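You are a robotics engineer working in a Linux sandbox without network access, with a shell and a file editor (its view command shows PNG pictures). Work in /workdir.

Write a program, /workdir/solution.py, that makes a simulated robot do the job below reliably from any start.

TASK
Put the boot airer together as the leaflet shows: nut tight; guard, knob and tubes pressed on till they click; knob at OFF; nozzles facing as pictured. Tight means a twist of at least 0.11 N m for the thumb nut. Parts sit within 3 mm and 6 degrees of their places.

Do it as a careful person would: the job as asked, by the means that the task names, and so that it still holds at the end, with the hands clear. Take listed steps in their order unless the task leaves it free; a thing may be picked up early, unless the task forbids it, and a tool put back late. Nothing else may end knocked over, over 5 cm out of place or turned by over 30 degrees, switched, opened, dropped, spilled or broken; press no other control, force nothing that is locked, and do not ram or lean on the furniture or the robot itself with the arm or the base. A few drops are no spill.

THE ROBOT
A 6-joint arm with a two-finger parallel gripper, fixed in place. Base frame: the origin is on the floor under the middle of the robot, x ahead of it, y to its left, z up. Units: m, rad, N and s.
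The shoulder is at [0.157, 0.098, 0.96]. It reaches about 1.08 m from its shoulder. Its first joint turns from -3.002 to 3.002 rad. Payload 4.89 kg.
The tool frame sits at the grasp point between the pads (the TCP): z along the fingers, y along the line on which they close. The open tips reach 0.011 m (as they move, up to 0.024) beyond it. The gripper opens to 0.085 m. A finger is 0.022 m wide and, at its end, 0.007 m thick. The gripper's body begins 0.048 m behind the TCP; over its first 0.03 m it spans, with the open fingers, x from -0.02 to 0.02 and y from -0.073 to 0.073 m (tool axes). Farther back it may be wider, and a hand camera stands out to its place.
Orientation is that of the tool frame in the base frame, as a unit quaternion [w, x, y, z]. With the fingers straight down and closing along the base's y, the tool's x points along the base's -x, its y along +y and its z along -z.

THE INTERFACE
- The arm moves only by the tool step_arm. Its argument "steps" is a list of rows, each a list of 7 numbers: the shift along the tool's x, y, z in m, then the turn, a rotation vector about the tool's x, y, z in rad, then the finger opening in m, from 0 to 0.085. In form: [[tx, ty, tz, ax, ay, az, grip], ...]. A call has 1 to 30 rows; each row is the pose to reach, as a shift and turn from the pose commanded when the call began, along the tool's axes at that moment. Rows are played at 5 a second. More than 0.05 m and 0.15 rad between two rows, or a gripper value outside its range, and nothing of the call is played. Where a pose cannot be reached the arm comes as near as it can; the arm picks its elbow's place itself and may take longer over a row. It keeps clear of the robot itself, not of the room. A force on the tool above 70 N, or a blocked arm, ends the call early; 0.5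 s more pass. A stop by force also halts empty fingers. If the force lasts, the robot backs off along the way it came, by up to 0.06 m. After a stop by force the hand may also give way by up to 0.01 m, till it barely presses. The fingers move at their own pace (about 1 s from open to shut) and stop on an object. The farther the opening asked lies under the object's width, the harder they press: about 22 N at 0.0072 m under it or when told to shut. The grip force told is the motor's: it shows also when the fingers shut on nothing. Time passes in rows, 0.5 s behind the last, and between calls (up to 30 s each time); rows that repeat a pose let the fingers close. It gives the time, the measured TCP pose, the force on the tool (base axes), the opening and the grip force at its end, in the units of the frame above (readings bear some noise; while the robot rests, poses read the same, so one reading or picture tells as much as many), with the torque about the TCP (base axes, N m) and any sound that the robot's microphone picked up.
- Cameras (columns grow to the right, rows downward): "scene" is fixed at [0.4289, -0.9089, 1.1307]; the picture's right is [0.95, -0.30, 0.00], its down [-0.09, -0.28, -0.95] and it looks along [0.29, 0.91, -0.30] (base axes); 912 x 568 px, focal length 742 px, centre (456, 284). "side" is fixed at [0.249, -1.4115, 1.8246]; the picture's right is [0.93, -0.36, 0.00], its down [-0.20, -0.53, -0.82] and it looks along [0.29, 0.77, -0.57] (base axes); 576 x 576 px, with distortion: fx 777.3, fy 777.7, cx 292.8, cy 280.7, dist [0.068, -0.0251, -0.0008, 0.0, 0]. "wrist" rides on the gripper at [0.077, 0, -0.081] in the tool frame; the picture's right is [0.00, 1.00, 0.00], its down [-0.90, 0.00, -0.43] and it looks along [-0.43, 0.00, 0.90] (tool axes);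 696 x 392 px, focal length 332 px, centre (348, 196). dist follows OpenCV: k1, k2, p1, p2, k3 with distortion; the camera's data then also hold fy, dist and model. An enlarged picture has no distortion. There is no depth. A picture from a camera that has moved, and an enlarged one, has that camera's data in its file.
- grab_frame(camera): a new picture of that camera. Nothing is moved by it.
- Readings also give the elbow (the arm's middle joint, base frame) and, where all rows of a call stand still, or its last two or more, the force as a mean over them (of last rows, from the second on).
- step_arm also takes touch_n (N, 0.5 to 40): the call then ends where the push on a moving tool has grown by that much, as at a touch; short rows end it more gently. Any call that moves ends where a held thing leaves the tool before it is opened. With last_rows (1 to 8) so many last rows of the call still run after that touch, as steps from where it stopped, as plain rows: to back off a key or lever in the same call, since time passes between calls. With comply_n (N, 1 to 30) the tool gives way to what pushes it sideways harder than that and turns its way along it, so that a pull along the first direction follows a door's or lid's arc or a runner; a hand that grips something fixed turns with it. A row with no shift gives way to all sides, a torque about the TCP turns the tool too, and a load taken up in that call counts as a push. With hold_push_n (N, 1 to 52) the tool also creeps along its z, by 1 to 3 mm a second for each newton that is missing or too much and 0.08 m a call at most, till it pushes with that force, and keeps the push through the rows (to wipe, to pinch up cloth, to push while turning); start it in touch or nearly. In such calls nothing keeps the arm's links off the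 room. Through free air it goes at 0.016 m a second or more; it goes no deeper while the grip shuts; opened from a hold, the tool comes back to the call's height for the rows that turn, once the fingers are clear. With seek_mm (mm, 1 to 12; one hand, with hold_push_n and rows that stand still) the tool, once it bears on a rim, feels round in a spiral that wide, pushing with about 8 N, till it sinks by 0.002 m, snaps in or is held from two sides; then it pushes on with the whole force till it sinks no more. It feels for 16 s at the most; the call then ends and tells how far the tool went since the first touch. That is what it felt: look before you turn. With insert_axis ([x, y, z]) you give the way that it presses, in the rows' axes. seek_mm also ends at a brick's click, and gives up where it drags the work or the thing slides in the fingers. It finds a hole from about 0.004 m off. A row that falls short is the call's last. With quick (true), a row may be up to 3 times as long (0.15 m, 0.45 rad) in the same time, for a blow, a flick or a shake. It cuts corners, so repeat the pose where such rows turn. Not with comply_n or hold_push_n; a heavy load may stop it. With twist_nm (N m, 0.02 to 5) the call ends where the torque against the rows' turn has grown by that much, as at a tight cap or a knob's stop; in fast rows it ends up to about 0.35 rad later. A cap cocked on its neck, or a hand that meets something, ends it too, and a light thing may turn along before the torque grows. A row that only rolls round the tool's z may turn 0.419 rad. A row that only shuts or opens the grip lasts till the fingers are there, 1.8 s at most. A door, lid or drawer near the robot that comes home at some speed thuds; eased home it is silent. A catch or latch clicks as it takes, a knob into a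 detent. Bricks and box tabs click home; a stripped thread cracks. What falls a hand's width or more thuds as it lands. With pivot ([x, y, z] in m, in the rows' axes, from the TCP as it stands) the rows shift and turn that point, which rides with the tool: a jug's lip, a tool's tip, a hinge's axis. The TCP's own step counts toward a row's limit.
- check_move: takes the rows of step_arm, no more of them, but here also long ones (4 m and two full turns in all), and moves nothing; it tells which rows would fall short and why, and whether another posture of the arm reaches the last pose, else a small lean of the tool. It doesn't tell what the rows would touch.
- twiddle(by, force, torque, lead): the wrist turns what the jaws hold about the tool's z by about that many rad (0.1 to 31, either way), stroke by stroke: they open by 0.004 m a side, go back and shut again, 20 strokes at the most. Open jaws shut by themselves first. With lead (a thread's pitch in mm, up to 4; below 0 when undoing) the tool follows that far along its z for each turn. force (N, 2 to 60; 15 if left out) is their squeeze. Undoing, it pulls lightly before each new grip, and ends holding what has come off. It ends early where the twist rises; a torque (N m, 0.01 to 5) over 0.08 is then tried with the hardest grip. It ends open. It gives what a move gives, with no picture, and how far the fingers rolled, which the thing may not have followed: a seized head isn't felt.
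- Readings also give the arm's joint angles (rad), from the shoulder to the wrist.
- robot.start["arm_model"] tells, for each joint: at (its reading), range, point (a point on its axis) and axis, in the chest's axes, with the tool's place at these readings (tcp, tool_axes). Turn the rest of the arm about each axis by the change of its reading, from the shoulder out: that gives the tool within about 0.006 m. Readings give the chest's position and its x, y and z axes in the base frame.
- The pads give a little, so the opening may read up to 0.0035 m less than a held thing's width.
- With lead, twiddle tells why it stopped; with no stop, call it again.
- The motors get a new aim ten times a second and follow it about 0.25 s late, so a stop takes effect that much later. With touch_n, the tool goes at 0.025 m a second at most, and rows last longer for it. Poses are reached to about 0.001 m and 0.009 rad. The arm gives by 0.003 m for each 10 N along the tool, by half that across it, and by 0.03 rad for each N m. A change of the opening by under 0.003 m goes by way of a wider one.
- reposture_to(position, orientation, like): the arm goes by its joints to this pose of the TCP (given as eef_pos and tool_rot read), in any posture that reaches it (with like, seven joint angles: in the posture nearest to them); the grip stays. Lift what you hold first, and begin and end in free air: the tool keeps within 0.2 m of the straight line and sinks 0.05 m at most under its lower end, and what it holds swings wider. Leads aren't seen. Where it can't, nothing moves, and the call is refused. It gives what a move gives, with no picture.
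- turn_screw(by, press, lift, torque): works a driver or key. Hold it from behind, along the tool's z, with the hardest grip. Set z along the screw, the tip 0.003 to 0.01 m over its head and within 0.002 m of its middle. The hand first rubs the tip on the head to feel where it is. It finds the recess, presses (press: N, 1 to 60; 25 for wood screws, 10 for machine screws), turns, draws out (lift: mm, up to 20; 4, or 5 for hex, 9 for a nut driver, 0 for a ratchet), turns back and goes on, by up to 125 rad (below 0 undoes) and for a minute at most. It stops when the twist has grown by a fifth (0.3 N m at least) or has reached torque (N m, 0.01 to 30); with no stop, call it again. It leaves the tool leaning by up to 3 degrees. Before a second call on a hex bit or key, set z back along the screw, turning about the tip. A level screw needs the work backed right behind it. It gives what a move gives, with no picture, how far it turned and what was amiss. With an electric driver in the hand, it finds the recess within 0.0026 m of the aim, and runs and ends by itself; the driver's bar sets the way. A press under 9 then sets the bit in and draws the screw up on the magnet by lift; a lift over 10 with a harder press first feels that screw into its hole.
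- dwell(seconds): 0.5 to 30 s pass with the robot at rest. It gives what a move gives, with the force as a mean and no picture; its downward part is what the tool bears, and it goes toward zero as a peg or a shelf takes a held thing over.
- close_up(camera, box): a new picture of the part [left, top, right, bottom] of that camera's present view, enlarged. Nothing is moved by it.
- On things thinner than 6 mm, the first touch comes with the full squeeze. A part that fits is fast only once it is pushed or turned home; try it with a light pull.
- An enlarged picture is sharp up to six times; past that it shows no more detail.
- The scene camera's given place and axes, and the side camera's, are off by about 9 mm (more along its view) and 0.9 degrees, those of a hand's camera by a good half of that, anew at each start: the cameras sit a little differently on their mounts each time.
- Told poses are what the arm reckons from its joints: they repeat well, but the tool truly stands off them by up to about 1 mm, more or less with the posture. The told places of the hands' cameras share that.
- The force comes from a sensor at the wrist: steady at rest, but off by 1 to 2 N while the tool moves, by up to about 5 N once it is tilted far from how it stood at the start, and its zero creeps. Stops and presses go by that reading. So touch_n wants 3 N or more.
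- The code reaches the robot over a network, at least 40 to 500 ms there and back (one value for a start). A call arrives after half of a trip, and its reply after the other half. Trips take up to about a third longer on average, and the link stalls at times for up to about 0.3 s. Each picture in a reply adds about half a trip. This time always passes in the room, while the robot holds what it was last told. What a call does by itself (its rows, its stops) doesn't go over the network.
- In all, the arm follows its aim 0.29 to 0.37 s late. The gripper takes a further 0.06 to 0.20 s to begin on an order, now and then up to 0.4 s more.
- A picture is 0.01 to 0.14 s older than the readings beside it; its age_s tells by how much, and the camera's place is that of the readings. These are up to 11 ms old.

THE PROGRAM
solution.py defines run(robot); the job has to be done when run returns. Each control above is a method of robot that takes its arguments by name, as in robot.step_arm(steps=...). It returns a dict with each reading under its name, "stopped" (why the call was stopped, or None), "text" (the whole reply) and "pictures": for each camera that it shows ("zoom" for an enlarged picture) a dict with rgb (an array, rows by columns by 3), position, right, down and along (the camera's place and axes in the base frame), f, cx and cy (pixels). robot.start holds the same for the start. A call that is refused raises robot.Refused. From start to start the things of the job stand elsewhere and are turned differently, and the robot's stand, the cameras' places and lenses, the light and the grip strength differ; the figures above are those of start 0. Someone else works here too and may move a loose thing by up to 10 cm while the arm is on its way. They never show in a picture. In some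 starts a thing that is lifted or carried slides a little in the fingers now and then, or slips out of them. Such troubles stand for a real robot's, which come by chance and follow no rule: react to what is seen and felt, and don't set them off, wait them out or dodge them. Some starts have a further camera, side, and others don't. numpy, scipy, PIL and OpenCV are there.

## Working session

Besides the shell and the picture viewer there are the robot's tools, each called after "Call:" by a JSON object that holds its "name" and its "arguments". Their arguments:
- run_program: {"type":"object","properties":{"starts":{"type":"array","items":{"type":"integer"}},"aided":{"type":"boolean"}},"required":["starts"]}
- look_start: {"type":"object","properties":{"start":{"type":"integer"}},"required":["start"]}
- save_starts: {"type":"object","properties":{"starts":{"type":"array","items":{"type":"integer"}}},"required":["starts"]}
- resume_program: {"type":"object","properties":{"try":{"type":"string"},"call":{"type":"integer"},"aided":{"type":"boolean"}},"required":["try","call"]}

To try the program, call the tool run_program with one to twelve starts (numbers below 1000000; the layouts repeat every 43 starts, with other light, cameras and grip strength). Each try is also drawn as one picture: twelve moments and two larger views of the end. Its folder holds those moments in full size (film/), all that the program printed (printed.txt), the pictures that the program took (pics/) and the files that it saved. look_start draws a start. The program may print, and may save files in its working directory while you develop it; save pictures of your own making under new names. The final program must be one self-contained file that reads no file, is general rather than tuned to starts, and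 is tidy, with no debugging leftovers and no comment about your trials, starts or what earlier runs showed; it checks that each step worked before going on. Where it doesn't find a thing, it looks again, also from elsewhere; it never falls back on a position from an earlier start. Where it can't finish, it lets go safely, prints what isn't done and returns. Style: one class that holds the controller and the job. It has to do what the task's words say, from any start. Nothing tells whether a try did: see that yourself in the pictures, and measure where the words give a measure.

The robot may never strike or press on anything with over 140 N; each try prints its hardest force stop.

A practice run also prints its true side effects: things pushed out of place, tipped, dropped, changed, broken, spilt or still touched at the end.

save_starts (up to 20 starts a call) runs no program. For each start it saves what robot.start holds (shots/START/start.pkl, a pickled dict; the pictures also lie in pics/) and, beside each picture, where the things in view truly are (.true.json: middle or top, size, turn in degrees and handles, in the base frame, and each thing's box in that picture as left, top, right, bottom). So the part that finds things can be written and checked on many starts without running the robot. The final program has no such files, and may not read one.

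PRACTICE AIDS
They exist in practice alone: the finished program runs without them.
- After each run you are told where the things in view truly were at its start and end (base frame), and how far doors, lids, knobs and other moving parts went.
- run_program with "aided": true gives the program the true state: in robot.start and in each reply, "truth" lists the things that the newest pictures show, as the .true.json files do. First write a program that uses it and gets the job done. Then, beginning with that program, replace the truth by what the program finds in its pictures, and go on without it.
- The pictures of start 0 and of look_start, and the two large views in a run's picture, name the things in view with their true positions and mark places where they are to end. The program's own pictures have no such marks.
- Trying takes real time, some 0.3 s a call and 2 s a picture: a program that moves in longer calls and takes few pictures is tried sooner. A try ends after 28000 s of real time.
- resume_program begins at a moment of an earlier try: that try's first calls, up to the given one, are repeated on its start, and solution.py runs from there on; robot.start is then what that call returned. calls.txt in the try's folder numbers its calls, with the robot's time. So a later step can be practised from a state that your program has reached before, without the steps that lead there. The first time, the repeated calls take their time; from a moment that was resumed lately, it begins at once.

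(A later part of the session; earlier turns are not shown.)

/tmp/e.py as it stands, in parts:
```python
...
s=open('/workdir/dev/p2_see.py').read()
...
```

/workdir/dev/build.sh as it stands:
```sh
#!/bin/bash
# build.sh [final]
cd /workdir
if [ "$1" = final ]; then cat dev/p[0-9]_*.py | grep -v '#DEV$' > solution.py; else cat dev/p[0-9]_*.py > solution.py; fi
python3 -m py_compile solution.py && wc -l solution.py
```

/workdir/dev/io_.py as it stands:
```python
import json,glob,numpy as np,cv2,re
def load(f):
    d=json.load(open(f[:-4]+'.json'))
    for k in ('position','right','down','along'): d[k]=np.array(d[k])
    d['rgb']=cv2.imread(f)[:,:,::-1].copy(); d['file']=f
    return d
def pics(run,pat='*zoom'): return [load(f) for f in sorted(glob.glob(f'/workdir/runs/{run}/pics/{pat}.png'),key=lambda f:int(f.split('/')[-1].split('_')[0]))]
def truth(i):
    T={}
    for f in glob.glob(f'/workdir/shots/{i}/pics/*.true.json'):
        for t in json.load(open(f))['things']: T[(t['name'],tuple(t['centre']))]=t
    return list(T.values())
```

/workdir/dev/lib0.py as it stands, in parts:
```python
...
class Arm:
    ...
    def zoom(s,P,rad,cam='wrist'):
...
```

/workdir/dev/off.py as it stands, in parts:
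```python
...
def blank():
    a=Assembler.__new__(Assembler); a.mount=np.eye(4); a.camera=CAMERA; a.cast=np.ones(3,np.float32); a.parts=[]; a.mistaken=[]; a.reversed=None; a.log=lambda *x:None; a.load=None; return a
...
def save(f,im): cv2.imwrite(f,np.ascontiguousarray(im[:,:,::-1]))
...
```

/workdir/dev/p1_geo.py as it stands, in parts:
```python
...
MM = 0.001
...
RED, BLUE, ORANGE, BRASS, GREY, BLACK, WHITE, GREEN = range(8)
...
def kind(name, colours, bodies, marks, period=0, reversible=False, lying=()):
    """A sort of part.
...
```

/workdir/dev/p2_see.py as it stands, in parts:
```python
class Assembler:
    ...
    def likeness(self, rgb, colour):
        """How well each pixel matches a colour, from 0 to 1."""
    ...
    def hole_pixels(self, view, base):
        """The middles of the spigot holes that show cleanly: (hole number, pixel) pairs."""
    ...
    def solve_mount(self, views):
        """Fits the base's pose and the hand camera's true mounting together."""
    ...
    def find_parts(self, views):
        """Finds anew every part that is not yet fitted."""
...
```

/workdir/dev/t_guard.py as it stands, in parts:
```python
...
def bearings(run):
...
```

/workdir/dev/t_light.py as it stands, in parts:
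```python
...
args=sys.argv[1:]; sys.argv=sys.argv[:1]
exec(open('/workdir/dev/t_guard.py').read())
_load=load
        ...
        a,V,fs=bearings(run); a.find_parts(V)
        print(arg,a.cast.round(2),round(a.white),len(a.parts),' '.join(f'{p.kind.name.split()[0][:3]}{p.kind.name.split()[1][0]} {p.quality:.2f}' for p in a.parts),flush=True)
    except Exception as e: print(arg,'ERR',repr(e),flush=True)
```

```bash
cd /workdir; export OMP_NUM_THREADS=1; python3 - <<'EOF'
exec(open('/workdir/dev/off.py').read())
a=blank(); a.white=210
seen={}
for f in glob.glob('/workdir/runs/*/pics/000_wrist.png')+glob.glob('/workdir/shots/*/pics/000_wrist.png'):
    n=f.split('/')[3]; s=n.split('start')[-1]
    if not s.isdigit() or int(s) in seen: continue
    rgb=cv2.imread(f)[:,:,::-1]; m=a.likeness(cv2.blur(np.ascontiguousarray(rgb),(3,3)),GREEN)>.9
    if m.sum()<2000: continue
    seen[int(s)]=np.median(rgb[m],0)
S=np.array(list(seen)); C=np.array(list(seen.values())); L=C.mean(1); print(len(S),L.mean(),L.std())
o=np.argsort(L); print('dark',[(S[i],round(L[i])) for i in o[:6]]); print('bright',[(S[i],round(L[i])) for i in o[-10:]])
r=C[:,0]/C[:,2]; o=np.argsort(r); print('blue',[(S[i],round(r[i],2)) for i in o[:5]],'warm',[(S[i],round(r[i],2)) for i in o[-5:]])
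r=C[:,1]/L; o=np.argsort(r); print('mag',[(S[i],round(r[i],2)) for i in o[:5]],'green',[(S[i],round(r[i],2)) for i in o[-5:]])
EOF
```

```text
154 79.23376623376623 11.873499289703217
dark [(np.int64(91), 51), (np.int64(48), 54), (np.int64(27), 55), (np.int64(2004), 60), (np.int64(50), 62), (np.int64(18), 62)]
bright [(np.int64(90), 99), (np.int64(2015), 103), (np.int64(3), 103), (np.int64(1013), 104), (np.int64(13), 104), (np.int64(566), 105), (np.int64(2006), 106), (np.int64(106), 108), (np.int64(94), 110), (np.int64(55), 129)]
blue [(np.int64(1012), np.float64(0.74)), (np.int64(62), np.float64(0.75)), (np.int64(1004), np.float64(0.8)), (np.int64(106), np.float64(0.81)), (np.int64(463), np.float64(0.81))] warm [(np.int64(2012), np.float64(1.07)), (np.int64(65), np.float64(1.07)), (np.int64(26), np.float64(1.07)), (np.int64(2014), np.float64(1.08)), (np.int64(556), np.float64(1.08))]
mag [(np.int64(3), np.float64(1.1)), (np.int64(106), np.float64(1.11)), (np.int64(43), np.float64(1.11)), (np.int64(55), np.float64(1.11)), (np.int64(38), np.float64(1.11))] green [(np.int64(61), np.float64(1.18)), (np.int64(91), np.float64(1.18)), (np.int64(48), np.float64(1.19)), (np.int64(108), np.float64(1.19)), (np.int64(556), np.float64(1.22))]
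```

```bash
cd /workdir; export OMP_NUM_THREADS=1; cat > dev/t_grain.py <<'EOF'
import sys
args=sys.argv[1:]; sys.argv=sys.argv[:1]
exec(open('/workdir/dev/t_guard.py').read())
_load=load; rng=np.random.default_rng(0)
for arg in args:
    run,b,n=arg.split(':'); b=float(b); n=float(n)
    def load(f):
        p=_load(f); im=p['rgb'].astype(np.float32)
        if b: im=cv2.GaussianBlur(im,(0,0),b)
        p['rgb']=np.clip(im+rng.normal(0,n,im.shape),0,255).astype(np.uint8); return p
    try:
        a,V,fs=bearings(run); holes=[len(a.hole_pixels(v,a.base)) for v in V]; ok=a.solve_mount(V[:6]); a.solve_mount(V); a.find_parts(V)
        print(arg,ok,holes,(a.base[:3,3]/MM).round(1),len(a.parts),' '.join(f'{p.kind.name.split()[0][:3]}{p.kind.name.split()[1][0]} {p.quality:.2f}' for p in a.parts),flush=True)
    except Exception as e: print(arg,'ERR',repr(e),flush=True)
EOF
(python3 dev/t_grain.py 041_start566:0:0 041_start566:1:0 041_start566:.7:6 > /tmp/w1.txt &  python3 dev/t_grain.py 038_start34:0:0 038_start34:1:3 038_start34:0:8 > /tmp/w2.txt; wait); cat /tmp/w1.txt /tmp/w2.txt
python3 - <<'EOF'
import glob,cv2,numpy as np
seen={}
for f in glob.glob('/workdir/runs/*/pics/002_zoom.png'):
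    s=f.split('/')[3].split('start')[-1]
    if not s.isdigit() or s in seen: continue
    g=cv2.imread(f).astype(np.float32); 
    if g.shape[1]<600: continue
    d=g-cv2.blur(g,(3,3)); gr=cv2.GaussianBlur(g.mean(2),(0,0),.5); e1=np.percentile(np.abs(np.diff(gr,axis=1)),99.7); e2=np.percentile(np.abs(gr[:,5:]-gr[:,:-5]),99.7)
    seen[s]=(np.mean(np.minimum(np.abs(d),6))*1.3,e1/e2,g.shape)
print(len(seen),set(v[2] for v in seen.values()))
print('noise',sorted([(round(float(v[0]),1),k) for k,v in seen.items()])[::-1][:6],np.median([v[0] for v in seen.values()]))
print('sharp',sorted([(round(float(v[1]),2),k) for k,v in seen.items()])[:6],np.median([v[1] for v in seen.values()]))
EOF
```

```text
041_start566:0:0 True [4, 4, 4, 4, 4, 4, 2, 3, 4, 3, 0, 2, 2, 3, 3, 2] [726.3 190.6 749.9] 19 fang 0.90 lont 0.92 lont 0.85 shot 0.90 shot 0.78 boon 0.96 boon 0.93 mitn 0.95 mitn 0.98 dric 0.93 dric 0.96 airf 0.65 fanw 0.78 sear 0.84 sear 0.84 sear 0.84 sear 0.81 timk 0.76 thun 0.72
041_start566:1:0 True [3, 3, 4, 4, 4, 3, 2, 3, 4, 3, 0, 2, 2, 3, 3, 2] [726.4 190.6 749.7] 19 fang 0.85 lont 0.85 lont 0.85 shot 0.88 shot 0.73 boon 0.93 boon 0.90 mitn 0.85 mitn 0.94 dric 0.86 dric 0.91 airf 0.44 fanw 0.68 sear 0.81 sear 0.81 sear 0.81 sear 0.80 timk 0.69 thun 0.69
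041_start566:.7:6 True [4, 3, 4, 4, 4, 3, 2, 3, 4, 3, 0, 2, 2, 3, 3, 2] [726.3 190.6 749.7] 19 fang 0.88 lont 0.88 lont 0.84 shot 0.85 shot 0.74 boon 0.95 boon 0.90 mitn 0.94 mitn 0.85 dric 0.89 dric 0.92 airf 0.55 fanw 0.72 sear 0.83 sear 0.81 sear 0.82 sear 0.83 timk 0.69 thun 0.69
038_start34:0:0 True [4, 3, 4, 4, 4, 4, 1, 3, 4, 3, 1, 2, 3, 3, 3, 2] [777.9 106.1 749.5] 19 fang 0.87 lont 0.91 lont 0.94 shot 0.91 shot 0.93 boon 1.00 boon 0.93 mitn 0.98 mitn 0.99 dric 0.98 dric 0.95 airf 0.74 fanw 0.85 sear 0.86 sear 0.87 sear 0.91 sear 0.89 timk 0.71 thun 0.81
038_start34:1:3 True [4, 3, 4, 4, 4, 4, 1, 3, 4, 3, 1, 2, 3, 3, 3, 2] [777.9 106.1 749.5] 19 fang 0.83 lont 0.86 lont 0.87 shot 0.87 shot 0.85 boon 0.99 boon 0.86 mitn 0.96 mitn 0.93 dric 0.89 dric 0.90 airf 0.53 fanw 0.76 sear 0.83 sear 0.84 sear 0.87 sear 0.86 timk 0.63 thun 0.76
038_start34:0:8 True [4, 3, 4, 4, 4, 4, 1, 3, 4, 3, 1, 2, 3, 3, 3, 2] [777.9 106.1 749.5] 19 fang 0.80 lont 0.84 lont 0.88 shot 0.84 shot 0.84 boon 0.96 boon 0.79 mitn 0.93 mitn 0.94 dric 0.93 dric 0.92 airf 0.65 fanw 0.81 sear 0.85 sear 0.86 sear 0.88 sear 0.86 timk 0.61 thun 0.77
121 {(392, 696, 3)}
noise [(3.1, '64'), (3.0, '99'), (2.9, '57'), (2.8, '58'), (2.8, '43'), (2.8, '413')] 2.1768541
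sharp [(0.31, '44'), (0.31, '86'), (0.31, '87'), (0.32, '6'), (0.32, '8'), (0.32, '96')] 0.43343082
```

```bash
cd /workdir && bash dev/build.sh final && awk 'length>110' solution.py; python3 /tmp/unused.py; grep -cE "#DEV|open\(|pickle" solution.py; mkdir -p dev/v10 && cp dev/p[0-9]_*.py dev/v10/; sed -n 1,40p solution.py; grep -n "#" solution.py | cut -c1-130
```

```text
1837 solution.py
unused def run
attrs never read set()
undefined set()
self undefined set()
0
"""Assembles the boot airer: finds each part with the hand camera, fits it and checks it."""
from contextlib import suppress
from functools import lru_cache
from itertools import product, takewhile

import cv2
import numpy as np
from scipy.optimize import least_squares
from scipy.spatial import ConvexHull
from scipy.spatial.transform import Rotation

MM = 0.001
DEG = np.pi / 180
X, Y, Z = np.eye(3)


class Record:
    """A plain bundle of named values."""

    def __init__(self, **values):
        vars(self).update(values)


# ---------------------------------------------------------------------- poses

def shift(*xyz):
    pose = np.eye(4)
    pose[:3, 3] = np.ravel(xyz)
    return pose


def turn(rotvec):
    pose = np.eye(4)
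    pose[:3, :3] = cv2.Rodrigues(np.asarray(rotvec, float))[0]
    return pose


def inv(pose):
    return np.linalg.inv(pose)

24:# ---------------------------------------------------------------------- poses
94:# --------------------------------------------- convex solids (arguments in mm)
176:# ------- marks: rows of (point, direction toward the brighter side, face normal)
197:# ---------------------------------------------------------------------- parts
286:# Spots that tell a top from an underside: rows of light ones, of which one has to match, and dark ones.
294:# The heater base: x toward its back, y to its left, z up from the work board (mm).
306:# The work board that carries the base, with its stands and holders, and the bench under it:
307:# x away from the robot, y to the left, z up from the board's top (mm).
321:# The space over the board that is searched for parts.
324:# Camera stops over the base and over the board: (eye, target, roll of the hand in degrees).
332:# ---------------------------------------------------------- the leaflet's steps
400:# --------------------------------------------------------------- hand and arm
439:# The elbow's stretch and fold (cosines), the hand's cant and roll.
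441:# The camera and the knuckles, and how far each has to stay from the forearm's axis.
443:# A compact posture, and how far each joint goes toward it on a detour.
501:    # ------------------------------------------------------------------ pictures
539:    # ------------------------------------------------- heater base and calibration
651:    # ------------------------------------------------------- fitting parts to views
774:    # ---------------------------------------------------------- finding the parts
972:    # -------------------------------------------------------------------- motion
1105:    # ------------------------------------------------------------------ planning
1272:    # ------------------------------------------------------------- knowing the bench
1339:    # -------------------------------------------------------------- handling parts
1530:    # ---------------------------------------------------------------- fitting parts
```

Call:
{"name": "run_program", "arguments": {"starts": [566,85,645,690,736,783,829,875,922,970,1060,1110], "aided": false}}

```text
start 566: the program ran to its end; ended at 879 s after 386 calls; force stops 0; side effects: none; picture: runs/043_start566/film.png
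truly, at the start (base frame, m): heater base middle [0.727, 0.19, 0.793], turned -90.0 degrees; fan wheel middle [0.594, 0.434, 0.759], turned 0.0 degrees; air filter middle [0.524, 0.026, 0.758], turned -99.0 degrees; seal ring middle [0.514, 0.499, 0.761], turned -90.0 degrees; boot nozzle middle [0.686, 0.413, 0.779], turned 174.0 degrees; drip collar middle [0.693, 0.622, 0.758], turned -167.0 degrees; seal ring middle [0.516, -0.121, 0.761], turned -90.0 degrees; boot nozzle middle [0.832, -0.18, 0.779], turned -28.0 degrees; drip collar middle [0.51, -0.279, 0.754], turned -4.0 degrees; seal ring middle [0.514, 0.424, 0.761], turned -90.0 degrees; mitten nozzle middle [0.577, 0.657, 0.779], turned 110.0 degrees; seal ring middle [0.516, -0.046, 0.761], turned -90.0 degrees; mitten nozzle middle [0.696, -0.066, 0.789], turned 109.0 degrees; thumb nut middle [0.466, 0.46, 0.755], turned -66.0 degrees; fan guard middle [0.566, 0.153, 0.775], turned -118.0 degrees; timer knob middle [0.672, -0.187, 0.759], turned -36.0 degrees
truly, at the end (base frame, m): heater base middle [0.727, 0.19, 0.793], turned -90.0 degrees; fan wheel middle [0.687, 0.231, 0.819], turned 1.0 degrees; air filter middle [0.687, 0.23, 0.855], turned -99.0 degrees; seal ring middle [0.708, 0.063, 0.807], turned -60.0 degrees; boot nozzle middle [0.764, 0.128, 0.946], turned -90.0 degrees; drip collar middle [0.778, 0.252, 0.818], turned -160.0 degrees; seal ring middle [0.777, 0.128, 0.807], turned -91.0 degrees; boot nozzle middle [0.763, 0.253, 0.946], turned -90.0 degrees; drip collar middle [0.777, 0.129, 0.818], turned 87.0 degrees; seal ring middle [0.707, 0.318, 0.807], turned -90.0 degrees; mitten nozzle middle [0.707, 0.318, 0.911], turned 89.0 degrees; seal ring middle [0.777,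 0.252, 0.807], turned -91.0 degrees; mitten nozzle middle [0.708, 0.062, 0.911], turned 90.0 degrees; thumb nut middle [0.687, 0.23, 0.834], turned -67.0 degrees; fan guard middle [0.687, 0.23, 0.829], turned -118.0 degrees; timer knob middle [0.681, 0.138, 0.813], turned -89.0 degrees
The boot airer is assembled.

start 85: the program ran to its end; ended at 899 s after 398 calls; force stops 0; side effects: none; picture: runs/043_start85/film.png
truly, at the start (base frame, m): heater base middle [0.725, 0.085, 0.793], turned -90.0 degrees; fan wheel middle [0.702, 0.46, 0.759], turned -3.0 degrees; air filter middle [0.579, 0.27, 0.758], turned -17.0 degrees; seal ring middle [0.513, 0.395, 0.761], turned -90.0 degrees; boot nozzle middle [0.772, 0.284, 0.779], turned -90.0 degrees; drip collar middle [0.572, 0.568, 0.748], turned 147.0 degrees; seal ring middle [0.513, -0.225, 0.761], turned -90.0 degrees; boot nozzle middle [0.62, -0.282, 0.779], turned 179.0 degrees; drip collar middle [0.7, -0.358, 0.758], turned -116.0 degrees; seal ring middle [0.513, 0.32, 0.761], turned -90.0 degrees; mitten nozzle middle [0.702, 0.346, 0.789], turned -109.0 degrees; seal ring middle [0.513, -0.15, 0.761], turned -90.0 degrees; mitten nozzle middle [0.581, -0.136, 0.789], turned -27.0 degrees; thumb nut middle [0.539, 0.469, 0.755], turned -51.0 degrees; fan guard middle [0.505, 0.143, 0.775], turned -74.0 degrees; timer knob middle [0.502, -0.376, 0.755], turned -134.0 degrees
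truly, at the end (base frame, m): heater base middle [0.725, 0.085, 0.793], turned -90.0 degrees; fan wheel middle [0.685, 0.125, 0.819], turned 0.0 degrees; air filter middle [0.685, 0.125, 0.855], turned -17.0 degrees; seal ring middle [0.705, -0.042, 0.807], turned -89.0 degrees; boot nozzle middle [0.761, 0.147, 0.946], turned -90.0 degrees; drip collar middle [0.775, 0.024, 0.818], turned -149.0 degrees; seal ring middle [0.774, 0.148, 0.807], turned -90.0 degrees; boot nozzle middle [0.761, 0.023, 0.946], turned -90.0 degrees; drip collar middle [0.775, 0.147, 0.818], turned -117.0 degrees; seal ring middle [0.704, 0.213, 0.807], turned -89.0 degrees; mitten nozzle middle [0.705, -0.042, 0.911], turned -90.0 degrees; seal ring middle [0.775, 0.023, 0.807], turned -91.0 degrees; mitten nozzle middle [0.705, 0.213, 0.911], turned 89.0 degrees; thumb nut middle [0.685, 0.125, 0.834], turned -45.0 degrees; fan guard middle [0.685, 0.125, 0.829], turned -74.0 degrees; timer knob middle [0.679, 0.033, 0.813], turned -89.0 degrees
The boot airer is assembled.

start 645: the program ran to its end; ended at 972 s after 440 calls; force stops 0; side effects: none; picture: runs/043_start645/film.png
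truly, at the start (base frame, m): heater base middle [0.826, 0.023, 0.793], turned -89.0 degrees; fan wheel middle [0.564, 0.15, 0.759], turned -130.0 degrees; air filter middle [0.627, -0.006, 0.758], turned 90.0 degrees; seal ring middle [0.609, 0.329, 0.761], turned -89.0 degrees; boot nozzle middle [0.568, 0.529, 0.757], turned -64.0 degrees; drip collar middle [0.721, 0.497, 0.753], turned -86.0 degrees; seal ring middle [0.619, -0.29, 0.761], turned -89.0 degrees; boot nozzle middle [0.688, -0.306, 0.779], turned 81.0 degrees; drip collar middle [0.595, -0.377, 0.758], turned 68.0 degrees; seal ring middle [0.61, 0.254, 0.761], turned -89.0 degrees; mitten nozzle middle [0.889, 0.42, 0.789], turned -51.0 degrees; seal ring middle [0.618, -0.215, 0.761], turned -89.0 degrees; mitten nozzle middle [0.909, -0.18, 0.789], turned -42.0 degrees; thumb nut middle [0.556, 0.031, 0.751], turned 95.0 degrees; fan guard middle [0.669, 0.111, 0.775], turned 35.0 degrees; timer knob middle [0.652, -0.088, 0.759], turned 149.0 degrees
truly, at the end (base frame, m): heater base middle [0.826, 0.023, 0.793], turned -89.0 degrees; fan wheel middle [0.785, 0.062, 0.819], turned -134.0 degrees; air filter middle [0.786, 0.063, 0.855], turned 91.0 degrees; seal ring middle [0.874, 0.085, 0.807], turned -90.0 degrees; boot nozzle middle [0.861, 0.086, 0.946], turned -89.0 degrees; drip collar middle [0.876, -0.038, 0.818], turned -174.0 degrees; seal ring middle [0.808, -0.105, 0.807], turned -90.0 degrees; boot nozzle middle [0.863, -0.039, 0.946], turned -89.0 degrees; drip collar middle [0.875, 0.086, 0.818], turned 72.0 degrees; seal ring middle [0.877, -0.038, 0.807], turned -92.0 degrees; mitten nozzle middle [0.808, -0.105, 0.911], turned 91.0 degrees; seal ring middle [0.804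, 0.15, 0.807], turned -89.0 degrees; mitten nozzle middle [0.804, 0.15, 0.911], turned 90.0 degrees; thumb nut middle [0.785, 0.062, 0.834], turned 96.0 degrees; fan guard middle [0.785, 0.062, 0.829], turned 36.0 degrees; timer knob middle [0.781, -0.03, 0.813], turned -90.0 degrees
Trying again: a move ended early (stopped in row 15: the held thing left the tool; the commanded pose is now the measured one).
The boot airer is assembled.

start 690: the program ran to its end; ended at 925 s after 454 calls; force stops 0; side effects: none; picture: runs/043_start690/film.png
truly, at the start (base frame, m): heater base middle [0.625, -0.015, 0.793], turned -90.0 degrees; fan wheel middle [0.591, 0.202, 0.759], turned 43.0 degrees; air filter middle [0.367, 0.034, 0.758], turned 23.0 degrees; seal ring middle [0.413, 0.295, 0.761], turned -90.0 degrees; boot nozzle middle [0.391, 0.419, 0.779], turned -175.0 degrees; drip collar middle [0.509, 0.465, 0.748], turned 164.0 degrees; seal ring middle [0.413, -0.325, 0.761], turned -90.0 degrees; boot nozzle middle [0.452, -0.085, 0.779], turned -86.0 degrees; drip collar middle [0.506, -0.436, 0.758], turned -45.0 degrees; seal ring middle [0.413, 0.22, 0.761], turned -90.0 degrees; mitten nozzle middle [0.8, 0.278, 0.755], turned 67.0 degrees; seal ring middle [0.413, -0.25, 0.761], turned -90.0 degrees; mitten nozzle middle [0.414, -0.176, 0.789], turned 109.0 degrees; thumb nut middle [0.583, 0.275, 0.755], turned 33.0 degrees; fan guard middle [0.457, 0.122, 0.775], turned -172.0 degrees; timer knob middle [0.375, -0.03, 0.759], turned 93.0 degrees
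truly, at the end (base frame, m): heater base middle [0.625, -0.015, 0.793], turned -90.0 degrees; fan wheel middle [0.585, 0.026, 0.819], turned 45.0 degrees; air filter middle [0.586, 0.025, 0.855], turned 23.0 degrees; seal ring middle [0.675, 0.048, 0.807], turned -90.0 degrees; boot nozzle middle [0.661, -0.077, 0.946], turned -90.0 degrees; drip collar middle [0.675, -0.077, 0.818], turned 78.0 degrees; seal ring middle [0.674, -0.077, 0.807], turned -91.0 degrees; boot nozzle middle [0.661, 0.047, 0.946], turned -90.0 degrees; drip collar middle [0.675, 0.047, 0.818], turned -46.0 degrees; seal ring middle [0.605, 0.114, 0.807], turned -89.0 degrees; mitten nozzle middle [0.605, 0.113, 0.911], turned -89.0 degrees; seal ring middle [0.605, -0.143, 0.807], turned -153.0 degrees; mitten nozzle middle [0.605, -0.143, 0.911], turned -90.0 degrees; thumb nut middle [0.585, 0.025, 0.834], turned 37.0 degrees; fan guard middle [0.585, 0.025, 0.829], turned -172.0 degrees; timer knob middle [0.579, -0.067, 0.813], turned -90.0 degrees
Trying again: the boot nozzle is not where it was.
The boot airer is assembled.

start 736: the program ran to its end; ended at 942 s after 463 calls; force stops 0; side effects: none; picture: runs/043_start736/film.png
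truly, at the start (base frame, m): heater base middle [0.625, -0.015, 0.793], turned -90.0 degrees; fan wheel middle [0.628, 0.309, 0.759], turned 84.0 degrees; air filter middle [0.417, -0.08, 0.758], turned 163.0 degrees; seal ring middle [0.413, 0.295, 0.761], turned -90.0 degrees; boot nozzle middle [0.55, 0.191, 0.779], turned 111.0 degrees; drip collar middle [0.378, 0.406, 0.758], turned -12.0 degrees; seal ring middle [0.413, -0.325, 0.761], turned -90.0 degrees; boot nozzle middle [0.72, -0.239, 0.779], turned -8.0 degrees; drip collar middle [0.546, -0.438, 0.758], turned -13.0 degrees; seal ring middle [0.413, 0.22, 0.761], turned -90.0 degrees; mitten nozzle middle [0.719, 0.215, 0.789], turned -91.0 degrees; seal ring middle [0.413, -0.25, 0.761], turned -90.0 degrees; mitten nozzle middle [0.496, -0.254, 0.789], turned -113.0 degrees; thumb nut middle [0.49, 0.246, 0.755], turned 163.0 degrees; fan guard middle [0.48, 0.044, 0.775], turned -172.0 degrees; timer knob middle [0.375, -0.192, 0.759], turned 9.0 degrees
truly, at the end (base frame, m): heater base middle [0.625, -0.015, 0.793], turned -90.0 degrees; fan wheel middle [0.585, 0.026, 0.819], turned 89.0 degrees; air filter middle [0.585, 0.027, 0.855], turned 164.0 degrees; seal ring middle [0.605, 0.113, 0.807], turned -92.0 degrees; boot nozzle middle [0.661, -0.077, 0.946], turned -90.0 degrees; drip collar middle [0.675, 0.047, 0.818], turned -17.0 degrees; seal ring middle [0.675, 0.047, 0.807], turned -90.0 degrees; boot nozzle middle [0.661, 0.047, 0.946], turned -90.0 degrees; drip collar middle [0.674, -0.077, 0.818], turned -14.0 degrees; seal ring middle [0.604, -0.143, 0.807], turned -29.0 degrees; mitten nozzle middle [0.605, -0.143, 0.911], turned 91.0 degrees; seal ring middle [0.675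, -0.076, 0.807], turned -90.0 degrees; mitten nozzle middle [0.605, 0.113, 0.911], turned 90.0 degrees; thumb nut middle [0.585, 0.025, 0.834], turned 164.0 degrees; fan guard middle [0.585, 0.025, 0.829], turned -173.0 degrees; timer knob middle [0.579, -0.067, 0.813], turned -89.0 degrees
The boot airer is assembled.

start 783: the program ran to its end; ended at 945 s after 459 calls; force stops 0; side effects: none; picture: runs/043_start783/film.png
truly, at the start (base frame, m): heater base middle [0.625, 0.035, 0.793], turned -90.0 degrees; fan wheel middle [0.486, 0.444, 0.759], turned -180.0 degrees; air filter middle [0.416, -0.004, 0.758], turned -180.0 degrees; seal ring middle [0.413, 0.345, 0.761], turned -90.0 degrees; boot nozzle middle [0.577, 0.291, 0.779], turned 75.0 degrees; drip collar middle [0.753, 0.308, 0.754], turned 21.0 degrees; seal ring middle [0.413, -0.275, 0.761], turned -90.0 degrees; boot nozzle middle [0.487, -0.114, 0.779], turned 35.0 degrees; drip collar middle [0.542, -0.386, 0.758], turned -58.0 degrees; seal ring middle [0.413, 0.27, 0.761], turned -90.0 degrees; mitten nozzle middle [0.366, 0.069, 0.789], turned 173.0 degrees; seal ring middle [0.413, -0.2, 0.761], turned -90.0 degrees; mitten nozzle middle [0.651, -0.365, 0.789], turned -34.0 degrees; thumb nut middle [0.351, 0.176, 0.745], turned 23.0 degrees; fan guard middle [0.448, 0.09, 0.775], turned -90.0 degrees; timer knob middle [0.596, -0.237, 0.759], turned -79.0 degrees
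truly, at the end (base frame, m): heater base middle [0.625, 0.035, 0.793], turned -90.0 degrees; fan wheel middle [0.584, 0.075, 0.819], turned -180.0 degrees; air filter middle [0.586, 0.075, 0.855], turned 180.0 degrees; seal ring middle [0.674, 0.097, 0.807], turned -90.0 degrees; boot nozzle middle [0.661, -0.027, 0.946], turned -90.0 degrees; drip collar middle [0.675, -0.026, 0.818], turned 20.0 degrees; seal ring middle [0.674, -0.027, 0.807], turned -91.0 degrees; boot nozzle middle [0.661, 0.096, 0.946], turned -90.0 degrees; drip collar middle [0.675, 0.097, 0.818], turned -61.0 degrees; seal ring middle [0.604, -0.092, 0.807], turned -150.0 degrees; mitten nozzle middle [0.605, 0.163, 0.911], turned 90.0 degrees; seal ring middle [0.605, 0.164, 0.807], turned -91.0 degrees; mitten nozzle middle [0.604, -0.093, 0.911], turned -89.0 degrees; thumb nut middle [0.585, 0.075, 0.834], turned 30.0 degrees; fan guard middle [0.585, 0.075, 0.829], turned -90.0 degrees; timer knob middle [0.579, -0.017, 0.813], turned -90.0 degrees
The boot airer is assembled.

start 829: the program ran to its end; ended at 1194 s after 538 calls; force stops 0; side effects: none; picture: runs/043_start829/film.png
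truly, at the start (base frame, m): heater base middle [0.776, 0.032, 0.793], turned -89.0 degrees; fan wheel middle [0.627, 0.164, 0.759], turned -89.0 degrees; air filter middle [0.549, -0.068, 0.758], turned 169.0 degrees; seal ring middle [0.558, 0.338, 0.761], turned -89.0 degrees; boot nozzle middle [0.712, 0.321, 0.779], turned -133.0 degrees; drip collar middle [0.818, 0.437, 0.758], turned 18.0 degrees; seal ring middle [0.571, -0.282, 0.761], turned -89.0 degrees; boot nozzle middle [0.879, -0.284, 0.779], turned 158.0 degrees; drip collar middle [0.775, -0.179, 0.758], turned 101.0 degrees; seal ring middle [0.56, 0.263, 0.761], turned -89.0 degrees; mitten nozzle middle [0.618, 0.25, 0.789], turned -4.0 degrees; seal ring middle [0.569, -0.207, 0.761], turned -89.0 degrees; mitten nozzle middle [0.806, -0.389, 0.789], turned 128.0 degrees; thumb nut middle [0.529, 0.444, 0.755], turned 1.0 degrees; fan guard middle [0.603, 0.067, 0.775], turned 12.0 degrees; timer knob middle [0.693, -0.371, 0.759], turned -15.0 degrees
truly, at the end (base frame, m): heater base middle [0.776, 0.032, 0.793], turned -89.0 degrees; fan wheel middle [0.736, 0.071, 0.819], turned -89.0 degrees; air filter middle [0.737, 0.071, 0.855], turned 170.0 degrees; seal ring middle [0.754, 0.16, 0.807], turned -59.0 degrees; boot nozzle middle [0.814, -0.03, 0.946], turned -89.0 degrees; drip collar middle [0.825, 0.095, 0.818], turned 15.0 degrees; seal ring middle [0.759, -0.096, 0.807], turned -60.0 degrees; boot nozzle middle [0.811, 0.095, 0.946], turned -89.0 degrees; drip collar middle [0.828, -0.03, 0.818], turned -12.0 degrees; seal ring middle [0.827, -0.029, 0.807], turned -91.0 degrees; mitten nozzle middle [0.754, 0.159, 0.911], turned -90.0 degrees; seal ring middle [0.826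, 0.095, 0.807], turned -29.0 degrees; mitten nozzle middle [0.759, -0.097, 0.911], turned 91.0 degrees; thumb nut middle [0.736, 0.071, 0.834], turned 9.0 degrees; fan guard middle [0.736, 0.071, 0.829], turned 12.0 degrees; timer knob middle [0.731, -0.021, 0.813], turned -89.0 degrees
Trying again: the seal ring clung to a finger.
Trying again: the seal ring clung to a finger.
Trying again: the boot nozzle is not where it was.
Trying again: the boot nozzle is not where it was.
The boot airer is assembled.

start 875: the program ran to its end; ended at 1088 s after 462 calls; force stops 0; side effects: none; picture: runs/043_start875/film.png
truly, at the start (base frame, m): heater base middle [0.725, 0.035, 0.793], turned -90.0 degrees; fan wheel middle [0.509, 0.462, 0.759], turned 139.0 degrees; air filter middle [0.475, -0.001, 0.758], turned -145.0 degrees; seal ring middle [0.513, 0.345, 0.761], turned -90.0 degrees; boot nozzle middle [0.635, 0.245, 0.779], turned 118.0 degrees; drip collar middle [0.709, 0.437, 0.758], turned -137.0 degrees; seal ring middle [0.513, -0.275, 0.761], turned -90.0 degrees; boot nozzle middle [0.47, -0.402, 0.779], turned -23.0 degrees; drip collar middle [0.607, -0.445, 0.748], turned -154.0 degrees; seal ring middle [0.513, 0.27, 0.761], turned -90.0 degrees; mitten nozzle middle [0.82, 0.381, 0.789], turned -125.0 degrees; seal ring middle [0.513, -0.2, 0.761], turned -90.0 degrees; mitten nozzle middle [0.667, -0.333, 0.789], turned -115.0 degrees; thumb nut middle [0.486, 0.124, 0.755], turned 99.0 degrees; fan guard middle [0.562, -0.094, 0.775], turned -78.0 degrees; timer knob middle [0.481, 0.175, 0.759], turned 54.0 degrees
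truly, at the end (base frame, m): heater base middle [0.725, 0.035, 0.793], turned -90.0 degrees; fan wheel middle [0.685, 0.075, 0.819], turned 135.0 degrees; air filter middle [0.686, 0.075, 0.855], turned -145.0 degrees; seal ring middle [0.705, -0.093, 0.807], turned -90.0 degrees; boot nozzle middle [0.761, -0.027, 0.946], turned -90.0 degrees; drip collar middle [0.776, 0.097, 0.818], turned -140.0 degrees; seal ring middle [0.706, 0.164, 0.807], turned -91.0 degrees; boot nozzle middle [0.761, 0.097, 0.946], turned -90.0 degrees; drip collar middle [0.774, -0.028, 0.818], turned -72.0 degrees; seal ring middle [0.774, -0.026, 0.807], turned -90.0 degrees; mitten nozzle middle [0.705, 0.164, 0.911], turned -90.0 degrees; seal ring middle [0.774, 0.097, 0.807], turned -91.0 degrees; mitten nozzle middle [0.705, -0.092, 0.911], turned -90.0 degrees; thumb nut middle [0.685, 0.075, 0.834], turned 173.0 degrees; fan guard middle [0.685, 0.075, 0.829], turned -78.0 degrees; timer knob middle [0.679, -0.017, 0.813], turned -89.0 degrees
Trying again: the thumb nut slipped from the fingers.
Trying again: a move ended early (stopped in row 20: the held thing left the tool; the commanded pose is now the measured one).
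The boot airer is assembled.

start 922: the program ran to its end; ended at 931 s after 439 calls; force stops 0; side effects: none; picture: runs/043_start922/film.png
truly, at the start (base frame, m): heater base middle [0.675, 0.185, 0.793], turned -90.0 degrees; fan wheel middle [0.456, 0.277, 0.759], turned -43.0 degrees; air filter middle [0.433, 0.161, 0.758], turned -30.0 degrees; seal ring middle [0.463, 0.495, 0.761], turned -90.0 degrees; boot nozzle middle [0.476, 0.666, 0.769], turned 46.0 degrees; drip collar middle [0.555, 0.656, 0.754], turned 1.0 degrees; seal ring middle [0.463, -0.125, 0.761], turned -90.0 degrees; boot nozzle middle [0.595, -0.066, 0.779], turned -141.0 degrees; drip collar middle [0.567, -0.214, 0.758], turned 78.0 degrees; seal ring middle [0.463, 0.42, 0.761], turned -90.0 degrees; mitten nozzle middle [0.627, 0.394, 0.789], turned -146.0 degrees; seal ring middle [0.463, -0.05, 0.761], turned -90.0 degrees; mitten nozzle middle [0.433, 0.08, 0.789], turned 170.0 degrees; thumb nut middle [0.547, 0.567, 0.755], turned 85.0 degrees; fan guard middle [0.54, 0.412, 0.775], turned -103.0 degrees; timer knob middle [0.764, -0.017, 0.759], turned 82.0 degrees
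truly, at the end (base frame, m): heater base middle [0.675, 0.185, 0.793], turned -90.0 degrees; fan wheel middle [0.635, 0.225, 0.819], turned -16.0 degrees; air filter middle [0.634, 0.225, 0.855], turned -59.0 degrees; seal ring middle [0.725, 0.248, 0.807], turned -90.0 degrees; boot nozzle middle [0.711, 0.123, 0.946], turned -90.0 degrees; drip collar middle [0.725, 0.123, 0.818], turned -54.0 degrees; seal ring middle [0.724, 0.123, 0.807], turned -88.0 degrees; boot nozzle middle [0.711, 0.247, 0.946], turned -90.0 degrees; drip collar middle [0.725, 0.247, 0.818], turned 71.0 degrees; seal ring middle [0.654, 0.057, 0.807], turned -119.0 degrees; mitten nozzle middle [0.655, 0.057, 0.911], turned 89.0 degrees; seal ring middle [0.655, 0.313, 0.807], turned -90.0 degrees; mitten nozzle middle [0.655, 0.314, 0.911], turned 90.0 degrees; thumb nut middle [0.635, 0.225, 0.834], turned 70.0 degrees; fan guard middle [0.635, 0.225, 0.829], turned -73.0 degrees; timer knob middle [0.629, 0.133, 0.813], turned -90.0 degrees
The boot airer is assembled.

start 970: the program ran to its end; ended at 999 s after 404 calls; force stops 0; side effects: none; picture: runs/043_start970/film.png
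truly, at the start (base frame, m): heater base middle [0.775, 0.035, 0.793], turned -90.0 degrees; fan wheel middle [0.515, 0.17, 0.759], turned 138.0 degrees; air filter middle [0.634, -0.02, 0.758], turned -22.0 degrees; seal ring middle [0.563, 0.345, 0.761], turned -90.0 degrees; boot nozzle middle [0.634, 0.062, 0.779], turned 111.0 degrees; drip collar middle [0.624, 0.483, 0.758], turned 127.0 degrees; seal ring middle [0.563, -0.275, 0.761], turned -90.0 degrees; boot nozzle middle [0.635, -0.101, 0.779], turned 62.0 degrees; drip collar middle [0.877, -0.35, 0.758], turned -154.0 degrees; seal ring middle [0.563, 0.27, 0.761], turned -90.0 degrees; mitten nozzle middle [0.775, 0.391, 0.789], turned -47.0 degrees; seal ring middle [0.563, -0.2, 0.761], turned -90.0 degrees; mitten nozzle middle [0.688, -0.2, 0.789], turned -90.0 degrees; thumb nut middle [0.503, 0.012, 0.751], turned -9.0 degrees; fan guard middle [0.614, 0.151, 0.775], turned 166.0 degrees; timer knob middle [0.507, -0.108, 0.757], turned 63.0 degrees
truly, at the end (base frame, m): heater base middle [0.775, 0.035, 0.793], turned -90.0 degrees; fan wheel middle [0.735, 0.075, 0.819], turned 135.0 degrees; air filter middle [0.735, 0.075, 0.855], turned 24.0 degrees; seal ring middle [0.755, 0.163, 0.807], turned -88.0 degrees; boot nozzle middle [0.811, 0.097, 0.946], turned -90.0 degrees; drip collar middle [0.824, -0.027, 0.818], turned 119.0 degrees; seal ring middle [0.824, 0.098, 0.807], turned -90.0 degrees; boot nozzle middle [0.811, -0.026, 0.946], turned -91.0 degrees; drip collar middle [0.825, 0.098, 0.818], turned -155.0 degrees; seal ring middle [0.755, -0.092, 0.807], turned -150.0 degrees; mitten nozzle middle [0.755, 0.164, 0.911], turned 90.0 degrees; seal ring middle [0.824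, -0.027, 0.807], turned -90.0 degrees; mitten nozzle middle [0.755, -0.092, 0.911], turned -89.0 degrees; thumb nut middle [0.735, 0.075, 0.834], turned -1.0 degrees; fan guard middle [0.735, 0.075, 0.829], turned 166.0 degrees; timer knob middle [0.729, -0.017, 0.813], turned -91.0 degrees
The boot airer is assembled.

start 1060: the program ran to its end; ended at 790 s after 391 calls; force stops 0; side effects: none; picture: runs/043_start1060/film.png
truly, at the start (base frame, m): heater base middle [0.775, -0.015, 0.793], turned -90.0 degrees; fan wheel middle [0.626, 0.137, 0.759], turned -136.0 degrees; air filter middle [0.634, -0.141, 0.758], turned -150.0 degrees; seal ring middle [0.563, 0.295, 0.761], turned -90.0 degrees; boot nozzle middle [0.709, 0.249, 0.779], turned 38.0 degrees; drip collar middle [0.528, 0.44, 0.756], turned 109.0 degrees; seal ring middle [0.563, -0.325, 0.761], turned -90.0 degrees; boot nozzle middle [0.685, -0.418, 0.779], turned 47.0 degrees; drip collar middle [0.735, -0.281, 0.758], turned 2.0 degrees; seal ring middle [0.563, 0.22, 0.761], turned -90.0 degrees; mitten nozzle middle [0.659, 0.396, 0.789], turned 86.0 degrees; seal ring middle [0.563, -0.25, 0.761], turned -90.0 degrees; mitten nozzle middle [0.858, -0.257, 0.789], turned -82.0 degrees; thumb nut middle [0.559, 0.053, 0.755], turned 75.0 degrees; fan guard middle [0.635, 0.036, 0.775], turned 0.0 degrees; timer knob middle [0.797, -0.225, 0.759], turned -166.0 degrees
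truly, at the end (base frame, m): heater base middle [0.775, -0.015, 0.793], turned -90.0 degrees; fan wheel middle [0.735, 0.025, 0.819], turned -135.0 degrees; air filter middle [0.734, 0.024, 0.855], turned -149.0 degrees; seal ring middle [0.755, 0.113, 0.807], turned -92.0 degrees; boot nozzle middle [0.811, 0.047, 0.946], turned -90.0 degrees; drip collar middle [0.824, -0.077, 0.818], turned -170.0 degrees; seal ring middle [0.824, -0.077, 0.807], turned -89.0 degrees; boot nozzle middle [0.811, -0.077, 0.946], turned -90.0 degrees; drip collar middle [0.825, 0.047, 0.818], turned 2.0 degrees; seal ring middle [0.825, 0.047, 0.807], turned -90.0 degrees; mitten nozzle middle [0.755, -0.143, 0.911], turned -90.0 degrees; seal ring middle [0.755, -0.142, 0.807], turned -90.0 degrees; mitten nozzle middle [0.755, 0.113, 0.911], turned -90.0 degrees; thumb nut middle [0.735, 0.025, 0.834], turned 82.0 degrees; fan guard middle [0.735, 0.025, 0.829], turned 0.0 degrees; timer knob middle [0.729, -0.067, 0.813], turned -90.0 degrees
The boot airer is assembled.

start 1110: the program ran to its end; ended at 870 s after 393 calls; force stops 0; side effects: none; picture: runs/043_start1110/film.png
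truly, at the start (base frame, m): heater base middle [0.675, 0.035, 0.793], turned -90.0 degrees; fan wheel middle [0.416, 0.11, 0.759], turned -68.0 degrees; air filter middle [0.536, -0.14, 0.758], turned 117.0 degrees; seal ring middle [0.463, 0.345, 0.761], turned -90.0 degrees; boot nozzle middle [0.714, 0.408, 0.779], turned 131.0 degrees; drip collar middle [0.457, 0.442, 0.758], turned 101.0 degrees; seal ring middle [0.463, -0.275, 0.761], turned -90.0 degrees; boot nozzle middle [0.673, -0.229, 0.779], turned -62.0 degrees; drip collar middle [0.603, -0.365, 0.758], turned -177.0 degrees; seal ring middle [0.463, 0.27, 0.761], turned -90.0 degrees; mitten nozzle middle [0.597, 0.317, 0.789], turned -45.0 degrees; seal ring middle [0.463, -0.2, 0.761], turned -90.0 degrees; mitten nozzle middle [0.528, -0.226, 0.789], turned 14.0 degrees; thumb nut middle [0.584, 0.443, 0.755], turned 64.0 degrees; fan guard middle [0.494, 0.139, 0.775], turned 99.0 degrees; timer knob middle [0.539, 0.057, 0.759], turned 2.0 degrees
truly, at the end (base frame, m): heater base middle [0.675, 0.035, 0.793], turned -90.0 degrees; fan wheel middle [0.635, 0.075, 0.819], turned -74.0 degrees; air filter middle [0.636, 0.075, 0.855], turned 146.0 degrees; seal ring middle [0.725, -0.027, 0.807], turned -91.0 degrees; boot nozzle middle [0.711, -0.027, 0.946], turned -90.0 degrees; drip collar middle [0.725, -0.028, 0.818], turned 105.0 degrees; seal ring middle [0.655, 0.164, 0.807], turned -90.0 degrees; boot nozzle middle [0.711, 0.097, 0.946], turned -90.0 degrees; drip collar middle [0.725, 0.097, 0.818], turned -177.0 degrees; seal ring middle [0.725, 0.097, 0.807], turned -90.0 degrees; mitten nozzle middle [0.655, -0.093, 0.911], turned -91.0 degrees; seal ring middle [0.655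, -0.092, 0.807], turned -90.0 degrees; mitten nozzle middle [0.655, 0.163, 0.911], turned -90.0 degrees; thumb nut middle [0.635, 0.075, 0.834], turned 72.0 degrees; fan guard middle [0.635, 0.075, 0.829], turned 99.0 degrees; timer knob middle [0.629, -0.017, 0.813], turned -91.0 degrees
The boot airer is assembled.
```

View /workdir/runs/043_start829/film.png

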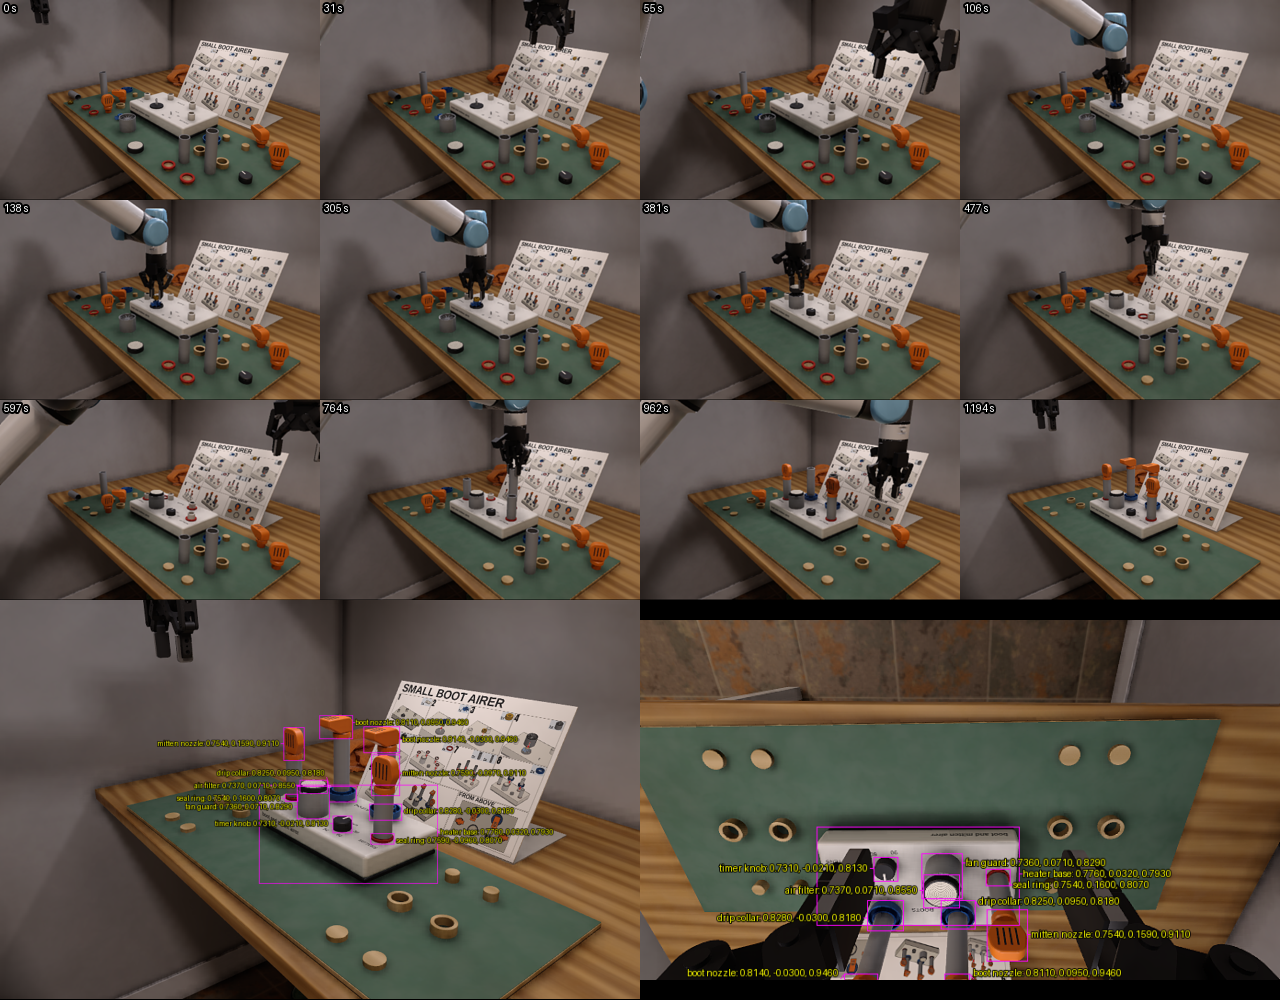

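```bash
cd /workdir; cp solution.py dev/solution_v10_final.py; python3 - <<'EOF'
from PIL import Image
import numpy as np, glob
def lst(run):
    fs=sorted(glob.glob(f'/workdir/runs/{run}/pics/*zoom.png'),key=lambda f:int(f.split('/')[-1].split('_')[0]))
    import json
    F=[json.load(open(f[:-3]+'json')) for f in fs]
    f0=F[0]['f']; wide=[abs(x['f']-f0)<1 for x in F]
    starts=[i for i in range(16,len(fs)-8) if all(wide[i:i+8]) and not wide[i-1]]
    return fs,starts
rows=[]
for run in ('043_start645','043_start875','043_start690','043_start829'):
    fs,st=lst(run); print(run,st,len(fs))
    for s in st[-2:]:
        r=[]
        for i in (s-2,s-1,s+1,s+7):
            im=Image.open(fs[i]).convert('RGB'); im.thumbnail((348,196)); c=Image.new('RGB',(348,196)); c.paste(im,(0,0)); r.append(np.array(c))
        rows.append(np.hstack(r))
Image.fromarray(np.vstack(rows)).save('/tmp/a.png')
EOF
```

```text
043_start645 [31] 123
043_start875 [22, 43] 135
043_start690 [108] 125
043_start829 [44, 74, 128, 150] 164
```

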